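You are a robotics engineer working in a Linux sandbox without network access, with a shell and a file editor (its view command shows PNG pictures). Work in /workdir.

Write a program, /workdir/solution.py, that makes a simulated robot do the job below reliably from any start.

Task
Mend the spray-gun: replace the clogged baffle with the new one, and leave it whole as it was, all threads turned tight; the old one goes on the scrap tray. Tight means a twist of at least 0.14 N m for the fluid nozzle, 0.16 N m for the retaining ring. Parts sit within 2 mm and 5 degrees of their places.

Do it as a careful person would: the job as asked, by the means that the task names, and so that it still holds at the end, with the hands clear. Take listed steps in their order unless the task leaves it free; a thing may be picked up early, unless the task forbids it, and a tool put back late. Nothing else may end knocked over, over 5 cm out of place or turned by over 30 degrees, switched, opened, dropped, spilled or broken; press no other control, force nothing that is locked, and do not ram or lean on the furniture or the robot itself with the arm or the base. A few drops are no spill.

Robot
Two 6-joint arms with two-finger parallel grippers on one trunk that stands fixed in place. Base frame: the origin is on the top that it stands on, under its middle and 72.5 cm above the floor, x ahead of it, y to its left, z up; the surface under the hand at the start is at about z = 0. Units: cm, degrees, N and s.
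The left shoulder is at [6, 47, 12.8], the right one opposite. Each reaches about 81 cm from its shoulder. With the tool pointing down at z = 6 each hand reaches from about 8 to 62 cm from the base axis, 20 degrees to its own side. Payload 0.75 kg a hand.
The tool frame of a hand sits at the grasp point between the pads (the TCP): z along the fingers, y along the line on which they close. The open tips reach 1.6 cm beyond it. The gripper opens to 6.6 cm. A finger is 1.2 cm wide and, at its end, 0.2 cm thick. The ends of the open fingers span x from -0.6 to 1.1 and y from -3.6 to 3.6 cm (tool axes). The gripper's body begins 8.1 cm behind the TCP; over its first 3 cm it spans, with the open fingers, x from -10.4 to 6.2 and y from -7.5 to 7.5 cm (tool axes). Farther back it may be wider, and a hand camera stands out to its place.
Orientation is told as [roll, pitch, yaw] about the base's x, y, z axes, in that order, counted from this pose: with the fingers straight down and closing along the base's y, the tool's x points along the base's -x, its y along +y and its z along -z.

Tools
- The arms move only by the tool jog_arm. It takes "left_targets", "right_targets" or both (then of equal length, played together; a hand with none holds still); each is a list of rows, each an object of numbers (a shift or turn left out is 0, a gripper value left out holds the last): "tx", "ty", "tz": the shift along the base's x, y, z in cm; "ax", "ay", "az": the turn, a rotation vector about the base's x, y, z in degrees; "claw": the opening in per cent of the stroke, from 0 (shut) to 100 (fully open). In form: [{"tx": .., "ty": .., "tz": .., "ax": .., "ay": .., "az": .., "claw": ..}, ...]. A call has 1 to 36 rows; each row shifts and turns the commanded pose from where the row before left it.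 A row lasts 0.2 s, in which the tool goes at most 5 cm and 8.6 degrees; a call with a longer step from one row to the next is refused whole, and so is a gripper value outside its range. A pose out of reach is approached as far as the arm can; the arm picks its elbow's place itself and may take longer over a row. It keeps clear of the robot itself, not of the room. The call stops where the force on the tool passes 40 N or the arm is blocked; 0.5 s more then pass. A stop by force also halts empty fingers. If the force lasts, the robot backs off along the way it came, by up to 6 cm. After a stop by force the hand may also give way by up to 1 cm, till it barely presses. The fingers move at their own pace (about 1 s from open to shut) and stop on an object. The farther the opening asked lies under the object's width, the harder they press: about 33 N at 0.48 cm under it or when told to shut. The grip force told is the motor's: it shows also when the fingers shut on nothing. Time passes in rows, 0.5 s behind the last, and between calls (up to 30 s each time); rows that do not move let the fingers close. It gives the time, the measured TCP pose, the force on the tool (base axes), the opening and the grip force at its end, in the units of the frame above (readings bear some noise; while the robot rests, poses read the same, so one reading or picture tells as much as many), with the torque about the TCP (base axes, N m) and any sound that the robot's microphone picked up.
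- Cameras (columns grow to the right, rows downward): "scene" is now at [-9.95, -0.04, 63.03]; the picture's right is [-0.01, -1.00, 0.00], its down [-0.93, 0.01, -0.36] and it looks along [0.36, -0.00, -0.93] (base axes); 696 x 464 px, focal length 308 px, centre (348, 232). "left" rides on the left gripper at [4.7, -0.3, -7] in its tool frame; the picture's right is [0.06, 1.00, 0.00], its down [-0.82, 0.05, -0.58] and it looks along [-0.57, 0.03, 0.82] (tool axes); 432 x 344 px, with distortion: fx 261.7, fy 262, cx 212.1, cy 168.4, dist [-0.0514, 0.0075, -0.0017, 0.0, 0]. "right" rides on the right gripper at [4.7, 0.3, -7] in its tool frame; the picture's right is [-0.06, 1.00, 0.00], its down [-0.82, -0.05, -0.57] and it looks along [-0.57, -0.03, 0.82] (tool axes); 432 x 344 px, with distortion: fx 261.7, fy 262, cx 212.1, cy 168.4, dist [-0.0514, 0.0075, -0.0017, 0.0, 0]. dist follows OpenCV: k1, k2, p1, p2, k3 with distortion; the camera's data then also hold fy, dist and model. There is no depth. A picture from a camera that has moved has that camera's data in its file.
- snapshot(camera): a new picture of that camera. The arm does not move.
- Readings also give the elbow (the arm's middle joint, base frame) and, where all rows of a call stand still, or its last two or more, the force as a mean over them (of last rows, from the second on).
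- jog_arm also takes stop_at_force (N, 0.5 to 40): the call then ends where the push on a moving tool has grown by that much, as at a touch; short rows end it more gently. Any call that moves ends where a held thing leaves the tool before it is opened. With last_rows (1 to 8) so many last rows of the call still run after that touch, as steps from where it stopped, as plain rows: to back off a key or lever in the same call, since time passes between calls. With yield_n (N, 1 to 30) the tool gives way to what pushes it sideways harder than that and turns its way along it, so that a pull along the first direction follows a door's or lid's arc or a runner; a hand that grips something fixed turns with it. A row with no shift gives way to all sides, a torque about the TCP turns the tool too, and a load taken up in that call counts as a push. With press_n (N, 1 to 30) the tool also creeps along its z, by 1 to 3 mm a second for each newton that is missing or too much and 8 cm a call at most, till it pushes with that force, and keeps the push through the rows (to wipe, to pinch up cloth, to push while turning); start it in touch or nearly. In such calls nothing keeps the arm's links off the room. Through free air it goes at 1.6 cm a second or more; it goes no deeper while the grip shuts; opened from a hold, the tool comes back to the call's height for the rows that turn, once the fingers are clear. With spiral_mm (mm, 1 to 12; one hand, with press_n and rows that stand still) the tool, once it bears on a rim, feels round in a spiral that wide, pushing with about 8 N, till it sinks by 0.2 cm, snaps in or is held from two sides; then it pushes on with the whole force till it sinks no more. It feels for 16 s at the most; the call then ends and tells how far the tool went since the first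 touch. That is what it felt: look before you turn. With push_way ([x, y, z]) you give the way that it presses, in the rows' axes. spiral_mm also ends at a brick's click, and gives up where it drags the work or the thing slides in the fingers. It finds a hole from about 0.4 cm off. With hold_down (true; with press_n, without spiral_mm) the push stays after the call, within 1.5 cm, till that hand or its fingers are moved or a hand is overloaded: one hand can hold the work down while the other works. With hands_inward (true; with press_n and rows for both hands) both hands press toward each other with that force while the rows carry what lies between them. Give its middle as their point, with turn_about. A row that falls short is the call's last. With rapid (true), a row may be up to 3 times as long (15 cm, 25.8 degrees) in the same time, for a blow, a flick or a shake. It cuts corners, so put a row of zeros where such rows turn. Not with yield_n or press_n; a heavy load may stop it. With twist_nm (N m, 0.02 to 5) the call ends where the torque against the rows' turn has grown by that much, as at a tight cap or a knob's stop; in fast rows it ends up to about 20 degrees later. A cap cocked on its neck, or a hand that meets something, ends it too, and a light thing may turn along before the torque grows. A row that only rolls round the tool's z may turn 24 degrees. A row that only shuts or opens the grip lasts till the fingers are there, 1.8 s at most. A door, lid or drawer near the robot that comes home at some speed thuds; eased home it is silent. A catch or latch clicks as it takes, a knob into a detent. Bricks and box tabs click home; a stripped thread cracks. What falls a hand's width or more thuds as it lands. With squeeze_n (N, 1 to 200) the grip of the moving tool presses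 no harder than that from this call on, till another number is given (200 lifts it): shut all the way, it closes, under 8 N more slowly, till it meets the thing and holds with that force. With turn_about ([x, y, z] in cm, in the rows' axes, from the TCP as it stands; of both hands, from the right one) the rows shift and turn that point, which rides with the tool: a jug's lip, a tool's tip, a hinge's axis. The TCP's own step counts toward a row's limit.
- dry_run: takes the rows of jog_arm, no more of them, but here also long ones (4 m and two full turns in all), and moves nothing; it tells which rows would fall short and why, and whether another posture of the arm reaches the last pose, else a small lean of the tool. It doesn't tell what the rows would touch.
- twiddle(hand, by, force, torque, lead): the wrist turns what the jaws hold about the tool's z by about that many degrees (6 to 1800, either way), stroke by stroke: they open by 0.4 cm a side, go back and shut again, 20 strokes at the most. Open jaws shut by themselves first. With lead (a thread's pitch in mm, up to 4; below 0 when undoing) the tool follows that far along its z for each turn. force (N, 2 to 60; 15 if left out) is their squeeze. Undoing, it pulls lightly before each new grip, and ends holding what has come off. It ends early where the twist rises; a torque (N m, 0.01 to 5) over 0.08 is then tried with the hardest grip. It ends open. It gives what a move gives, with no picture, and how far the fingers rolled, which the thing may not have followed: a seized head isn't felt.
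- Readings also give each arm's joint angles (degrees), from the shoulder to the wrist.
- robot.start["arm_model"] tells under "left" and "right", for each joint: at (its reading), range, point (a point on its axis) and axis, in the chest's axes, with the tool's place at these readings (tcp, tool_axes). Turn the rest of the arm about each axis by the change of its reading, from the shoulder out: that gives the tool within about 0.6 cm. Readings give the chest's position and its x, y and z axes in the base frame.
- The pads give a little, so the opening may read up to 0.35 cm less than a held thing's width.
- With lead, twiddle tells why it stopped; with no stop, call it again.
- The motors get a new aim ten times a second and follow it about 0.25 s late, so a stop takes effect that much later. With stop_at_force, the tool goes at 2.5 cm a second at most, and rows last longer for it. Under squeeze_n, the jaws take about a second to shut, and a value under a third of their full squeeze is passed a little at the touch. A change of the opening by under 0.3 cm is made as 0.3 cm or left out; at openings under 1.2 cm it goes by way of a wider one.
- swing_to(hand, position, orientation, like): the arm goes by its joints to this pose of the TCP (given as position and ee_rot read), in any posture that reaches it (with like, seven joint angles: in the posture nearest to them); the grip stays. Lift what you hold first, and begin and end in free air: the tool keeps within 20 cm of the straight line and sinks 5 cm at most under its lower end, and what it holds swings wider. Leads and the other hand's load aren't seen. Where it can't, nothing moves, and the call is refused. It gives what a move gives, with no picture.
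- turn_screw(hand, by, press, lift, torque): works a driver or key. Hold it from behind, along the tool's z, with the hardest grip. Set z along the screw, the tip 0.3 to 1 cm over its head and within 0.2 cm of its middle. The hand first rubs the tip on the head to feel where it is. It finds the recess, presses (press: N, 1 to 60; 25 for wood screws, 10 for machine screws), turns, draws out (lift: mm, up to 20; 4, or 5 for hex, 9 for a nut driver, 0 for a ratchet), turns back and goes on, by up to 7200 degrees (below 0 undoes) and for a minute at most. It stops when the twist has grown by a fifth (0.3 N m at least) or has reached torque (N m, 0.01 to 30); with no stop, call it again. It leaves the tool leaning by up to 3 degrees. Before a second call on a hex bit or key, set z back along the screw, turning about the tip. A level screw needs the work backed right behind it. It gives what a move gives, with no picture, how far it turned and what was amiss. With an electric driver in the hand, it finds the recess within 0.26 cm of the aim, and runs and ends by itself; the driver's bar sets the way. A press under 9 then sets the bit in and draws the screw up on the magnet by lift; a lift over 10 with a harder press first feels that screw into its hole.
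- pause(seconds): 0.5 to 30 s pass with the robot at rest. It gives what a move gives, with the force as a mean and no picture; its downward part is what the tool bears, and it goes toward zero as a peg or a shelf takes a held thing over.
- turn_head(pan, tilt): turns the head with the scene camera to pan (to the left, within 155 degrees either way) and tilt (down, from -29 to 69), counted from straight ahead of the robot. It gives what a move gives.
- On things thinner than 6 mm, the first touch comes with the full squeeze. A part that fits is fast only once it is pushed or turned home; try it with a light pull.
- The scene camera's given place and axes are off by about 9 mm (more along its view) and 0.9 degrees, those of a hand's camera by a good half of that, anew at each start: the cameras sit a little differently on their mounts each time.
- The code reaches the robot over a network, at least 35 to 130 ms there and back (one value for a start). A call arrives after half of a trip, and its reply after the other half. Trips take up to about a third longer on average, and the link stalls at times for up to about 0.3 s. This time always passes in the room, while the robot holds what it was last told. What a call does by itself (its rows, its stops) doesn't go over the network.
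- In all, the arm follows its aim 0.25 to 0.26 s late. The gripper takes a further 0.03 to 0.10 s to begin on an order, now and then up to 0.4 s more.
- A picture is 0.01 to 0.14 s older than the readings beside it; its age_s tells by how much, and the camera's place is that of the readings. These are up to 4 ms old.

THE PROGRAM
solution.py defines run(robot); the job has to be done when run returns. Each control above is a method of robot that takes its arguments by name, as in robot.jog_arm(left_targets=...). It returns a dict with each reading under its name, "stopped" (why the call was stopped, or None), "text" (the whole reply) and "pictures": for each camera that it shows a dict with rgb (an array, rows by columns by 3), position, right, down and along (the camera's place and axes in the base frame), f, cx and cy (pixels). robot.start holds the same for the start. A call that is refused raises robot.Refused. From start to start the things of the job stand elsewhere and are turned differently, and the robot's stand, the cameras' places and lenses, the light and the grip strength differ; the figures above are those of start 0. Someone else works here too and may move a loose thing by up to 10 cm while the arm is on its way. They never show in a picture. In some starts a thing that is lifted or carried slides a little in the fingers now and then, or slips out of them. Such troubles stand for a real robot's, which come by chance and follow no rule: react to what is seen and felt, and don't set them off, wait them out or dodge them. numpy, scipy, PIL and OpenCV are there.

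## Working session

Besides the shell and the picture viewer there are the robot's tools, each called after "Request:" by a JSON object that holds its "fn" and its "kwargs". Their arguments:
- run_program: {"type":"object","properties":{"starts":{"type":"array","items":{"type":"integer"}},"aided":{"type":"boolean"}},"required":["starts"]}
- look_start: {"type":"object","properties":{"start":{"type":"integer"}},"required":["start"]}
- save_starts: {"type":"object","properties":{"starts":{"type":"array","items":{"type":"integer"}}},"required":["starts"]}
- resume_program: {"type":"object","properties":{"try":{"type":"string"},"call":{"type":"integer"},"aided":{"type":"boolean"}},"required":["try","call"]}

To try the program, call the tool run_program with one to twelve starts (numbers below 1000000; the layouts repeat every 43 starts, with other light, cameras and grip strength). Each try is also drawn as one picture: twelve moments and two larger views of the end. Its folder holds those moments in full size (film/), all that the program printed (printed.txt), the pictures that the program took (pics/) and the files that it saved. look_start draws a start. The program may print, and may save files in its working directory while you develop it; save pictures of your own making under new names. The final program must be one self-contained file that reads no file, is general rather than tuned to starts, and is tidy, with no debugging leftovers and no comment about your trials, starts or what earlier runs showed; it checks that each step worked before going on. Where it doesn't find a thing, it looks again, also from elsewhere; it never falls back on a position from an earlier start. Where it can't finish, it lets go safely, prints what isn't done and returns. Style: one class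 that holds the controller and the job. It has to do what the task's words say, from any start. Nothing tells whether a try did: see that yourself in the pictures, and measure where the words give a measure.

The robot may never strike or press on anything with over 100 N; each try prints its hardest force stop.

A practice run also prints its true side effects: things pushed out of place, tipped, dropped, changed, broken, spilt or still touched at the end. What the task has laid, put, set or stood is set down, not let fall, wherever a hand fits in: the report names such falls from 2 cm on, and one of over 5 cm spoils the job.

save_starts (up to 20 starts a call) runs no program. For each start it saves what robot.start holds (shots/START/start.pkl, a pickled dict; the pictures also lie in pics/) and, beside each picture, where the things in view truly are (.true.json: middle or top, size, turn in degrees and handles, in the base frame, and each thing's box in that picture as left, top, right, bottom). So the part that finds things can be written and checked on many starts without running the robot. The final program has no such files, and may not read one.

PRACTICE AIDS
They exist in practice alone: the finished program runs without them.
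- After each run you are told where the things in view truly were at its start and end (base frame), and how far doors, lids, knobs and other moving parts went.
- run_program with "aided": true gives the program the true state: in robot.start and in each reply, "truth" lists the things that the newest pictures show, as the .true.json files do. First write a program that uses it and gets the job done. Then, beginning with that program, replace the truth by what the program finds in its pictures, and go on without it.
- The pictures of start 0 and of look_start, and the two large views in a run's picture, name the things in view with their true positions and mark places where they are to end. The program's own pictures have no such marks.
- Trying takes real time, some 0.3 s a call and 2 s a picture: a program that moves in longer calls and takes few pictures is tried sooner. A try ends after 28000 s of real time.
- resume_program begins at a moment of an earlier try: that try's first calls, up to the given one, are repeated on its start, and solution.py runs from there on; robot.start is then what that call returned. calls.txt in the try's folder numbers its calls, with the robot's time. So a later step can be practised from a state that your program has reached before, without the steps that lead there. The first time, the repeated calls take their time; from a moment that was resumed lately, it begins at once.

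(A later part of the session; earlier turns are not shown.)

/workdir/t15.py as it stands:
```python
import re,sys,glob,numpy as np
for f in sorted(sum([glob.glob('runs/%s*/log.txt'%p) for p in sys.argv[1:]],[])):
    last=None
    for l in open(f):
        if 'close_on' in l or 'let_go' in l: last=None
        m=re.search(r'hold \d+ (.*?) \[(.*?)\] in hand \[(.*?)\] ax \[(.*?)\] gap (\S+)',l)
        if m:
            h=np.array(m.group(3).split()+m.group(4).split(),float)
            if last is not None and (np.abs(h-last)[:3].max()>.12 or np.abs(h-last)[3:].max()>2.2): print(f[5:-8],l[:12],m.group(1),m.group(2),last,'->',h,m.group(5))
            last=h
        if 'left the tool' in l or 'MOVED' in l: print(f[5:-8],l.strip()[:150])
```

```bash
cd /workdir; for s in 54 60 45; do ls -la runs/017_start$s; tail -n 4 runs/017_start$s/log.txt | cut -c1-200; tail -n 3 runs/017_start$s/calls.txt; done; tail -n 3 runs/016_start7/log.txt | cut -c1-200; df -h /workdir /tmp; free -m; du -sh runs
```

```text
total 192
drwxr-xr-x  4 agent agent  4096 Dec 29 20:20 .
drwxr-xr-x 75 agent agent  4096 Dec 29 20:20 ..
drwxr-xr-x  2 agent agent 36864 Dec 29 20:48 .link
-rw-r--r--  1 agent agent 46184 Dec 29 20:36 log.txt
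drwxr-xr-x  2 agent agent 12288 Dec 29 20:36 pics
-rw-r--r--  1 agent agent    57 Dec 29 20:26 printed.txt
-rw-r--r--  1 agent agent 73858 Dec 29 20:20 solution.py
 565  769.5    close_on retaining ring [ 0.   0.  11.3] -> None p [ 0.03  0.39 13.93] zax [0.14 0.13] yaw 80.1 F [1.9, 0.3, 0.0] Tz 0.01 gap 4.66 33.0
 566  785.2    turn 80 -100 0.35 -> None p [-0.09 -0.46 13.82] zax [-0.03 -0.82] yaw -99.6 F [4.4, -10.2, 0.3] Tz 0.05 gap 4.66 32.7
 567  785.2  placed retaining ring True 720 true [0. 0.] 11.20 yaw 104.0 tilt 0 | cap true [0. 0.] 13.80 yaw -90.0 tilt 0
 567  785.2  > screw_down
total 176
drwxr-xr-x  4 agent agent  4096 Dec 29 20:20 .
drwxr-xr-x 75 agent agent  4096 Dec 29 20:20 ..
drwxr-xr-x  2 agent agent 32768 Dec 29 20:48 .link
-rw-r--r--  1 agent agent 39662 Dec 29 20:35 log.txt
drwxr-xr-x  2 agent agent 12288 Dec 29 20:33 pics
-rw-r--r--  1 agent agent     0 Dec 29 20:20 printed.txt
-rw-r--r--  1 agent agent 73858 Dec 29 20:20 solution.py
 491  712.7    sink_to [ 0.03 -0.19 18.32] -> None p [ 0.04 -0.04 18.13] zax [-0.38  1.45] yaw -88.9 F [4.2, -9.1, 1.9] Tz -0.02 gap 2.88 33.2
 492  712.7    hold 79 air cap [0.62, 0.53] in hand [0.14 0.01 2.59] ax [ 1.48 -0.66] gap 2.88 est [ 0.03  0.16 15.54] yaw 0.6 true [0.  0.2] 15.70 yaw -90.0 tilt 1
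 500  722.3    trim True 8 [ 0.02  0.02 -0.05 -0.32 -0.11 -0.22]
 501  728.9    dip 0.4 -> None p [ 0.05 -0.24 17.27] zax [-0.96  1.96] yaw -89.0 F [-2.8, 6.7, -3.0] Tz 0.01 gap 2.88 33.1
total 184
drwxr-xr-x  4 agent agent  4096 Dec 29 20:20 .
drwxr-xr-x 75 agent agent  4096 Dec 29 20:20 ..
drwxr-xr-x  2 agent agent 32768 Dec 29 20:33 .link
-rw-r--r--  1 agent agent 42754 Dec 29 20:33 log.txt
drwxr-xr-x  2 agent agent 12288 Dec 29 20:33 pics
-rw-r--r--  1 agent agent    57 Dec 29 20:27 printed.txt
-rw-r--r--  1 agent agent 73858 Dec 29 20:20 solution.py
 502  735.5    lower [-0.04 -0.21 15.64] -> True p [-0.03 -0.24 16.15] zax [0.63 0.02] yaw -89.4 F [1.1, -1.9, 15.7] Tz -0.02 gap 2.89 33.5
 503  735.5  placed air cap False 0 true [0. 0.] 13.80 yaw -90.0 tilt 0 | cap true [0. 0.] 13.80 yaw -90.0 tilt 0
 505  738.0  let_go  -> None p [-0.07 -0.25 16.14] zax [ 0.53 -0.18] yaw -89.4 F [0.1, 1.0, -0.6] Tz -0.01 gap 4.48 0.0
 506  740.0  > survey
 455  649.5    hold 78 air cap [0.59, 0.6] in hand [0.22 0.   2.77] ax [ 0.89 -0.21] gap 2.89 est [ 7.88 13.13  4.73] yaw 0.6 true [ 8.2 13.1] 5.00 yaw -90.0 tilt 0
 456  651.6  > put_on
 457  654.9    travel [ 0.01 -0.26 21.5 ] -> None p [ 0.18 -0.38 21.2 ] zax [-0.37  0.98] yaw -89.7 F [-0.8, 6.7, -3.1] Tz -0.03 gap 2.89 33.2
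Filesystem      Size  Used Avail Use% Mounted on
/dev/vda        252G  5.4G   76G   7% /
/dev/vda        252G  5.4G   76G   7% /
               total        used        free      shared  buff/cache   available
Mem:            3984         392        3339          13         486        3592
Swap:              0           0           0
4.0G	runstail: cannot open 'runs/017_start54/calls.txt' for reading: No such file or directory
tail: cannot open 'runs/017_start60/calls.txt' for reading: No such file or directory
tail: cannot open 'runs/017_start45/calls.txt' for reading: No such file or directory
```

```bash
cd /workdir && python3 t15.py 017; for f in runs/017_*/log.txt; do echo $f; grep -A5 "> take_deeper" $f | cut -c1-190; done
```

```text
017_start50  198  335.8  seal ring 0.86, 0.91 [ 0.35 -0.    1.88 -0.83  0.23] -> [ 0.26  0.02  2.   -0.68  0.24] 2.98
017_start50 250  400.9      !! MOVED scrap tray [7.1, -25.5, 1.4] [7.8, -25.9, 1.4] 0
017_start52   77  145.3  retaining ring 0.87, 0.87 [ 0.06  0.01  2.46  1.25 -0.36] -> [ 0.19  0.02  2.91 -2.77 -0.07] 4.54
017_start54  292  446.5  new baffle 0.58, 0.59 [-8.000e-02  1.000e-02  2.160e+00  1.524e+01 -5.200e-01] -> [ 6.000e-02 -1.000e-02  1.990e+00  1.579e+01  2.400e-01] 3.28
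017_start57  199  344.2  seal ring 0.88, 0.89 [ 0.35 -0.    1.98 -0.47  0.15] -> [ 0.26  0.    2.12 -0.4   0.16] 2.96
017_start58   99  180.7  air cap 0.67, 0.68 [ 0.2  -0.    2.51  0.4  -0.06] -> [ 0.07  0.02  2.64  1.19 -0.34] 2.88
017_start58 244  399.9      !! MOVED scrap tray [26.3, -22.1, 1.4] [25.7, -21.7, 1.4] 0
017_start58 251  413.0    !! MOVED new baffle [21.4, 27.3, 0.6] [26.1, 33.3, 0.6] 0
017_start58  470  694.3  air cap 0.61, 0.62 [ 0.39  0.02  2.68  1.05 -0.88] -> [ 0.51  0.01  2.56  0.33 -0.66] 2.88
017_start59 245  395.2      !! MOVED scrap tray [9.1, -25.1, 1.4] [8.5, -24.7, 1.4] 0
017_start59 309  462.6    !! MOVED seal ring [24.2, 19.0, 0.4] [23.2, 25.2, 0.4] 0
017_start59  469  614.1  fluid nozzle 0.45, 0.6 [ 0.1   0.02  2.04 -0.31  0.02] -> [ 0.2   0.01  2.25 -4.74 -0.11] 1.95
017_start60  103  184.1  air cap 0.64, 0.67 [ 0.19  0.    2.67  0.26 -0.16] -> [ 0.05  0.    2.81  1.33 -0.2 ] 2.88
017_start60  396  563.9  fluid nozzle 0.68, 0.69 [ 0.18 -0.    1.81 -0.42 -0.06] -> [ 0.22  0.    2.02 -0.94 -0.06] 1.96
017_start61   80  154.6  retaining ring 0.89, 0.89 [ 0.28  0.01  2.4   0.43 -0.05] -> [ 0.33  0.    2.63  0.57 -0.01] 4.52
017_start61  112  195.1  air cap 0.62, 0.63 [ 0.18 -0.01  2.61  0.28  0.49] -> [ 0.05 -0.    2.72  1.13  0.33] 2.89
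017_start61  180  319.5  fluid nozzle 0.73, 0.74 [ 0.19 -0.    1.98 -0.03  0.11] -> [ 0.21 -0.    2.2  -0.28  0.19] 1.94
runs/017_start45/log.txt
 223  380.7      > take_deeper
 228  385.7        lower [ 0.03 -0.05 13.5 ] 0.15 -> False p [ 0.01 -0.06 13.51] zax [ 2.75 17.3 ] yaw 80.1 F [0.7, 0.6, 2.8] Tz -0.01 gap 3.53 0.1
 232  389.4        let_go  -> None p [ 0.01 -0.07 13.52] zax [ 2.61 17.32] yaw 79.9 F [0.2, -1.9, -1.1] Tz -0.02 gap 4.79 0.1
 232  389.4  !! ERROR the fingers didn't get the clogged baffle
Traceback (most recent call last):
  File "solution.py", line 1367, in next_step
runs/017_start46/log.txt
 225  366.6      > take_deeper
 230  371.1        lower [-0.1   0.01 13.37] 0.15 -> True p [-0.09  0.01 13.65] zax [ 2.89 17.62] yaw 80.2 F [1.1, 2.2, 11.8] Tz -0.07 gap 3.52 0.3
 232  372.9        close_on clogged baffle [ 0.    0.02 11.59] -> None p [ 0.04  0.05 13.67] zax [ 2.96 17.8 ] yaw 80.0 F [1.8, 2.8, 1.1] Tz 0.0 gap 3.2 32.7
 235  377.5      hold 41 clogged baffle [0.81, 0.81] in hand [ 0.43 -0.01  1.96] ax [-18.13   0.31] gap 3.2 est [-0.1   0.07 19.48] yaw 0.3 true [-0.1 -0.2] 19.60 yaw -85.0 tilt 1
 235  377.5  > scrap
 235  377.5    > survey
runs/017_start48/log.txt
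 223  361.6      > take_deeper
 227  365.1        lower [-0.06 -0.01 13.26] 0.15 -> True p [-0.05 -0.05 13.59] zax [ 3.01 17.52] yaw 80.2 F [-0.2, 4.5, 9.1] Tz -0.1 gap 3.54 0.7
 229  367.2        close_on clogged baffle [-0.03 -0.01 11.52] -> None p [-0.08 -0.19 13.66] zax [ 2.98 17.53] yaw 80.3 F [1.4, 2.8, 2.1] Tz 0.01 gap 3.24 33.1
 232  371.8      hold 41 clogged baffle [0.87, 0.87] in hand [ 0.14 -0.03  2.01] ax [-18.34  -0.15] gap 3.21 est [ 0.03 -0.22 19.49] yaw 0.0 true [-0.1 -0.5] 19.60 yaw -89.0 tilt 1
 232  371.8  > scrap
 232  371.8    > survey
runs/017_start50/log.txt
 225  369.8      > take_deeper
 230  374.6        lower [-0.07 -0.09 13.34] 0.15 -> True p [-0.09 -0.   13.57] zax [ 3.05 17.34] yaw 79.7 F [0.7, -0.2, 9.2] Tz -0.12 gap 3.54 0.1
 232  376.4        close_on clogged baffle [-0.09 -0.02 11.7 ] -> None p [-0.04 -0.02 13.59] zax [ 3.08 17.33] yaw 79.6 F [0.4, -0.1, 4.8] Tz 0.01 gap 3.37 32.7
 235  381.0      hold 41 clogged baffle [0.72, 0.73] in hand [ 0.31 -0.    1.95] ax [-18.13   0.13] gap 3.22 est [-0.09 -0.07 19.38] yaw -0.2 true [-0.2 -0.4] 19.50 yaw -89.0 tilt 1
 235  381.0  > scrap
 235  381.0    > survey
runs/017_start52/log.txt
 235  375.2      > take_deeper
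 239  378.9        lower [ 0.03 -0.2  13.24] 0.15 -> True p [ 0.03 -0.29 13.58] zax [ 2.42 17.49] yaw 80.3 F [-1.0, 1.2, 9.7] Tz 0.0 gap 3.54 0.1
 243  382.3        let_go  -> None p [ 0.02 -0.38 13.31] zax [ 2.27 18.08] yaw 80.4 F [1.4, 5.9, 0.3] Tz -0.02 gap 4.75 0.1
 243  382.3  !! ERROR the fingers didn't get the clogged baffle
Traceback (most recent call last):
  File "solution.py", line 1367, in next_step
runs/017_start53/log.txt
 233  367.7      > take_deeper
 238  372.0        lower [-0.16 -0.19 13.47] 0.15 -> False p [-0.16 -0.13 13.82] zax [ 4.55 24.64] yaw 79.7 F [1.7, 7.5, 2.4] Tz -0.01 gap 3.51 0.1
 240  373.8        close_on clogged baffle [-0.02  0.   11.84] -> None p [-0.   -0.04 13.81] zax [ 4.7  24.89] yaw 79.6 F [1.5, 4.4, 3.5] Tz 0.02 gap 3.24 33.4
 243  378.3      hold 41 clogged baffle [0.85, 0.85] in hand [ 0.65 -0.01  1.99] ax [-25.88   0.09] gap 3.2 est [ 0.03  0.11 19.08] yaw 0.9 true [ 0.  -0.1] 19.10 yaw -89.0 tilt 2
 243  378.3  > scrap
 243  378.3    > survey
runs/017_start54/log.txt
 225  362.0      > take_deeper
 230  366.3        lower [ 0.03  0.06 13.45] 0.15 -> False p [ 0.02  0.03 13.68] zax [ 3.33 17.44] yaw 79.1 F [-0.2, -1.4, 5.5] Tz 0.03 gap 3.52 0.0
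 234  369.8        let_go  -> None p [ 0.   -0.03 13.73] zax [ 3.32 17.35] yaw 79.1 F [1.2, 3.1, -0.2] Tz 0.01 gap 4.8 0.0
 234  369.8  !! ERROR the fingers didn't get the clogged baffle
Traceback (most recent call last):
  File "solution.py", line 1367, in next_step
runs/017_start57/log.txt
 226  376.7      > take_deeper
 231  381.4        lower [ 0.01  0.09 13.23] 0.15 -> True p [-0.04  0.11 13.52] zax [ 1.46 10.43] yaw 79.6 F [1.1, 6.5, 11.9] Tz -0.1 gap 3.47 0.0
 233  383.3        close_on clogged baffle [-0.01  0.02 11.7 ] -> None p [ 0.06  0.08 13.56] zax [ 1.4  10.54] yaw 79.6 F [2.5, 6.6, 3.2] Tz 0.01 gap 3.2 33.5
 236  387.8      hold 41 clogged baffle [0.91, 0.91] in hand [ 0.2  -0.02  1.87] ax [-10.37   0.36] gap 3.2 est [ 0.02 -0.14 19.72] yaw 0.6 true [-0.1 -0.4] 19.90 yaw -90.0 tilt 1
 236  387.8  > scrap
 236  387.8    > survey
runs/017_start58/log.txt
 219  369.6      > take_deeper
 224  374.1        lower [ 0.02  0.11 13.37] 0.15 -> False p [ 0.08  0.15 13.6 ] zax [ 1.76 10.4 ] yaw 80.1 F [0.8, 0.6, 0.9] Tz 0.03 gap 3.53 0.0
 226  375.9        close_on clogged baffle [-0.01 -0.02 11.81] -> None p [ 0.    0.13 13.62] zax [ 1.94 10.47] yaw 80.3 F [1.1, 5.7, 3.0] Tz 0.04 gap 3.24 32.7
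 229  380.3      hold 41 clogged baffle [0.88, 0.88] in hand [0.32 0.01 1.88] ax [-10.5    0.25] gap 3.24 est [-0.09 -0.02 19.64] yaw 1.0 true [-0.1 -0.2] 19.70 yaw -90.0 tilt 1
 229  380.3  > scrap
 229  380.3    > survey
runs/017_start59/log.txt
 220  364.8      > take_deeper
 225  369.1        lower [-0.08 -0.02 13.31] 0.15 -> False p [-0.07  0.06 13.52] zax [2.16 9.74] yaw 80.1 F [-0.4, -1.0, 4.6] Tz -0.02 gap 3.52 0.0
 227  370.9        close_on clogged baffle [-0.04 -0.03 11.67] -> None p [-0.03  0.07 13.55] zax [2.38 9.81] yaw 80.0 F [1.1, 7.4, 6.1] Tz -0.03 gap 3.23 32.9
 230  375.3      hold 41 clogged baffle [0.89, 0.89] in hand [ 0.14 -0.01  1.86] ax [-10.08  -0.38] gap 3.23 est [ 0.07  0.11 19.45] yaw -2.1 true [ 0.  -0.1] 19.60 yaw -90.0 tilt 1
 230  375.3  > scrap
 230  375.3    > survey
runs/017_start60/log.txt
 245  396.1      > take_deeper
 249  399.9        lower [ 0.    0.12 13.23] 0.15 -> True p [ 0.02  0.18 13.61] zax [ 2.21 10.19] yaw 79.8 F [1.5, 2.4, 11.5] Tz -0.05 gap 3.52 0.0
 251  401.8        close_on clogged baffle [-0.    0.02 11.72] -> None p [-0.    0.19 13.69] zax [ 2.16 10.39] yaw 79.7 F [0.8, 2.9, 1.6] Tz 0.02 gap 3.23 32.7
 254  406.3      hold 41 clogged baffle [0.84, 0.85] in hand [ 0.32 -0.    1.99] ax [-10.7    0.14] gap 3.21 est [-0.12 -0.   19.53] yaw 3.2 true [-0.2 -0.3] 19.70 yaw -90.0 tilt 1
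 254  406.3  > scrap
 254  406.3    > survey
runs/017_start61/log.txt
 235  388.3      > take_deeper
 240  393.0        lower [-0.02 -0.02 13.33] 0.15 -> False p [-0.04 -0.05 13.46] zax [1.57 9.45] yaw 79.8 F [1.3, 2.5, 1.6] Tz -0.01 gap 3.58 0.1
 242  394.9        close_on clogged baffle [-0.09 -0.02 11.82] -> None p [-0.13 -0.05 13.45] zax [1.4  9.49] yaw 79.7 F [-0.3, 2.2, -0.3] Tz 0.0 gap 3.18 32.9
 245  399.4      hold 41 clogged baffle [0.89, 0.9] in hand [ 0.06 -0.11  1.82] ax [-9.73  0.01] gap 3.18 est [ 0.05 -0.13 19.8 ] yaw -0.4 true [ 0.  -0.4] 19.90 yaw -91.0 tilt 0
 245  399.4  > scrap
 245  399.4    > survey
```

```bash
cd /workdir && dmesg 2>/dev/null | tail -5; for s in 50 58 59; do grep -B9 -A8 "MOVED scrap" runs/017_start$s/log.txt | cut -c1-200; echo; done
```

```text
 236  381.0      locate 42 scene seal ring [0.92] (array([-22.3 ,  16.27,  -0.03]), 3, 0) true [-21.9  16.1] 0.00 yaw -90.0 tilt 0
 237  386.9    travel [ -5.26 -35.18  11.94] -> None p [ -5.42 -35.16  12.58] zax [ 8.92 16.79] yaw 60.1 F [-0.8, -0.4, 3.3] Tz -0.07 gap 3.22 33.3
 238  386.9    hold 43 clogged baffle [0.86, 0.86] in hand [ 0.3  -0.01  1.97] ax [-18.24   0.12] gap 3.22 est [ -5.25 -34.83  10.62] yaw -19.7 true [ -5.5 -35.2] 10.60 yaw -108.0 tilt 2
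 238  386.9    find_tray True [0.89, 0.91, 0.44]
 238  386.9    > set_down [ -3.85 -32.78   0.4 ] 60
 239  386.9      hold 44 clogged baffle [0.85, 0.85] in hand [ 0.3  -0.    1.97] ax [-18.27   0.2 ] gap 3.22 est [ -5.25 -34.83  10.62] yaw -19.5 true [ -5.5 -35.3] 10.50 yaw -108.0 tilt 1
 241  392.3      hold 45 clogged baffle [0.82, 0.82] in hand [ 0.31 -0.    1.94] ax [-18.37  -0.03] gap 3.22 est [ -3.69 -32.7    2.99] yaw -20.4 true [ -3.8 -33.1] 3.00 yaw -108.0 tilt 1
 242  394.4      sink_to [ -4.01 -33.06   3.24] -> None p [ -4.02 -32.93   3.23] zax [ 9.16 15.7 ] yaw 60.0 F [0.6, 1.2, 3.4] Tz -0.07 gap 3.22 33.5
 248  399.1      lower [ -4.01 -33.06   0.84] -> True p [ -3.96 -32.85   2.3 ] zax [ 9.21 16.18] yaw 59.8 F [-1.4, -0.8, 12.1] Tz -0.05 gap 3.21 33.2
 250  400.9      !! MOVED scrap tray [7.1, -25.5, 1.4] [7.8, -25.9, 1.4] 0
 250  400.9      let_go  -> None p [ -3.89 -32.88   2.29] zax [ 9.29 16.24] yaw 59.7 F [0.1, 2.8, -1.6] Tz 0.01 gap 4.81 0.1
 252  402.7      locate 46 right clogged baffle [0.71] (array([ -3.16, -33.05,   0.26]), -23, 0) true [ -3.3 -33.3] 0.40 yaw -108.0 tilt 0
 253  406.4    travel [ 12.16 -53.53  30.  ] -> None p [ 12.   -53.09  29.77] zax [-0.44 -0.03] yaw 0.2 F [-2.3, 0.8, -4.4] Tz -0.03 gap 4.81 0.1
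 253  406.4  > survey
 254  406.4    find_tray True [0.86, 0.85, 0.41]
 254  406.4    locate 47 scene new baffle [0.89] (array([ 3.48, 23.13, -0.01]), 21, 0) true [ 3.5 22.8] 0.00 yaw 57.0 tilt 0
 254  406.4    locate 47 scene retaining ring [0.88] (array([-14.19,   9.28,  -0.22]), 9, 0) true [-14.    9.1] 0.00 yaw 105.0 tilt 0
 254  406.4    locate 47 scene air cap [0.61] (array([ 7.86, 13.1 , -0.11]), 1, 0) true [ 8.  13.2] 0.00 yaw -91.0 tilt 0

 230  380.3      locate 42 scene seal ring [0.93] (array([-2.  , 16.43, -0.13]), -43, 0) true [-2.1 16.2] 0.00 yaw -135.0 tilt 0
 231  385.9    travel [  9.09 -26.45  11.91] -> None p [  9.21 -26.51  12.55] zax [ 5.25 10.08] yaw 60.3 F [0.2, 0.0, 3.1] Tz 0.03 gap 3.24 32.5
 232  385.9    hold 43 clogged baffle [0.82, 0.83] in hand [0.3  0.01 1.91] ax [-10.03  -0.24] gap 3.24 est [  9.23 -26.42  10.63] yaw -22.0 true [  9.2 -26.7] 10.60 yaw -109.0 tilt 1
 232  385.9    find_tray True [0.98, 0.97, 0.52]
 232  385.9    > set_down [  8.5  -26.87   0.4 ] 60
 233  385.9      hold 44 clogged baffle [0.82, 0.83] in hand [0.3  0.01 1.91] ax [-9.88 -0.42] gap 3.24 est [  9.23 -26.42  10.62] yaw -23.5 true [  9.2 -26.8] 10.50 yaw -109.0 tilt 1
 235  391.4      hold 45 clogged baffle [0.83, 0.84] in hand [0.31 0.01 1.9 ] ax [-10.06  -0.42] gap 3.24 est [  8.47 -26.67   3.02] yaw -23.8 true [  8.4 -27. ] 3.00 yaw -109.0 tilt 1
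 236  393.4      sink_to [  8.48 -26.89   3.23] -> None p [  8.37 -26.86   3.17] zax [5.27 8.29] yaw 59.9 F [0.7, 0.1, 2.3] Tz -0.01 gap 3.24 33.6
 242  398.1      lower [  8.48 -26.89   0.83] -> True p [  8.58 -26.84   2.31] zax [5.89 8.85] yaw 59.9 F [-1.8, -2.8, 11.5] Tz 0.05 gap 3.24 32.7
 244  399.9      !! MOVED scrap tray [26.3, -22.1, 1.4] [25.7, -21.7, 1.4] 0
 244  399.9      let_go  -> None p [  8.67 -26.83   2.35] zax [5.96 9.04] yaw 60.0 F [1.4, 0.2, 2.2] Tz 0.03 gap 4.82 0.0
 246  401.8      locate 46 right clogged baffle [0.61] (array([  7.95, -26.49,   0.36]), -25, 0) true [  8.  -26.7] 0.40 yaw -109.0 tilt 0
 247  405.5    travel [  7.5  -48.74  30.  ] -> None p [  7.34 -48.51  29.96] zax [ 0.03 -0.42] yaw -0.4 F [-1.9, 0.1, -4.9] Tz 0.01 gap 4.82 0.0
 247  405.5  > survey
 248  405.5    find_tray True [0.9, 0.9, 0.42]
 248  405.5    locate 47 scene new baffle [0.95] (array([ 4.44, 23.51,  0.  ]), 1, 0) true [ 4.4 23.3] 0.00 yaw -35.0 tilt 0
 248  405.5    locate 47 scene retaining ring [0.84] (array([-9.85, 12.42, -0.17]), 5, 0) true [-9.8 12.2] 0.00 yaw 103.0 tilt 0
 248  405.5    locate 47 scene air cap [0.68] (array([-20.2 ,  14.34,  -0.27]), -5, 0) true [-19.9  14.3] 0.00 yaw -90.0 tilt 0

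 231  375.3      locate 42 scene fluid nozzle [0.56, 0.53] (array([-18.16,  14.2 ,  -0.06]), 11, 0) true [-18.  14.] 0.00 yaw 112.0 tilt 0
 232  380.6    travel [ -3.09 -29.59  11.86] -> None p [ -2.98 -29.69  12.84] zax [5.56 9.62] yaw 59.9 F [1.0, 0.8, 3.8] Tz -0.04 gap 3.23 33.6
 233  380.6    hold 43 clogged baffle [0.87, 0.87] in hand [ 0.15 -0.    1.86] ax [-9.92 -0.28] gap 3.23 est [ -2.87 -29.51  10.98] yaw -21.6 true [ -3.2 -29.7] 11.00 yaw -109.0 tilt 2
 233  380.6    find_tray True [0.89, 0.09, 0.09]
 233  380.6    > set_down [ -2.65 -29.22   0.4 ] 60
 234  380.6      hold 44 clogged baffle [0.88, 0.88] in hand [ 0.14 -0.01  1.87] ax [-9.85 -0.32] gap 3.23 est [ -2.87 -29.5   10.98] yaw -21.7 true [ -3.2 -29.8] 10.90 yaw -109.0 tilt 1
 236  385.9      hold 45 clogged baffle [0.85, 0.85] in hand [ 0.14 -0.01  1.88] ax [-9.76 -0.53] gap 3.23 est [ -2.67 -29.07   2.82] yaw -22.5 true [ -3.  -29.3] 2.90 yaw -109.0 tilt 1
 237  387.9      sink_to [ -2.76 -29.36   3.18] -> None p [ -2.91 -29.35   3.19] zax [5.45 8.35] yaw 60.4 F [0.7, 0.5, 5.0] Tz -0.04 gap 3.23 33.0
 243  392.6      lower [ -2.76 -29.36   0.78] -> True p [ -2.79 -29.2    2.22] zax [5.42 8.67] yaw 60.1 F [-0.3, -3.1, 12.9] Tz -0.05 gap 3.23 33.3
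 245  395.2      !! MOVED scrap tray [9.1, -25.1, 1.4] [8.5, -24.7, 1.4] 0
 245  395.2      let_go  -> None p [ -2.8  -29.17   2.24] zax [5.34 8.72] yaw 60.1 F [0.4, -2.5, 2.1] Tz 0.07 gap 4.8 0.1
 247  396.9      locate 46 right clogged baffle [0.73] (array([ -3.31, -28.82,   0.27]), -20, 0) true [ -3.6 -28.9] 0.40 yaw -107.0 tilt 0
 248  400.6    travel [ 12.36 -49.37  30.  ] -> None p [ 12.25 -48.84  29.71] zax [-0.57  0.03] yaw 0.2 F [-3.0, 1.3, -6.0] Tz -0.02 gap 4.83 0.1
 248  400.6  > survey
 249  400.6    find_tray True [0.83, 0.42, 0.83]
 249  400.6    locate 47 scene new baffle [0.76] (array([ 2.69, 19.57,  0.01]), -1, 0) true [ 2.7 19.3] 0.00 yaw 88.0 tilt 0
 249  400.6    locate 47 scene retaining ring [0.8] (array([12.49,  7.08, -0.18]), 10, 0) true [12.1  6.9] 0.00 yaw 103.0 tilt 0
 249  400.6    locate 47 scene air cap [0.69] (array([-9.88, 12.57, -0.05]), 3, 0) true [-9.8 12.2] 0.00 yaw -83.0 tilt 0
```

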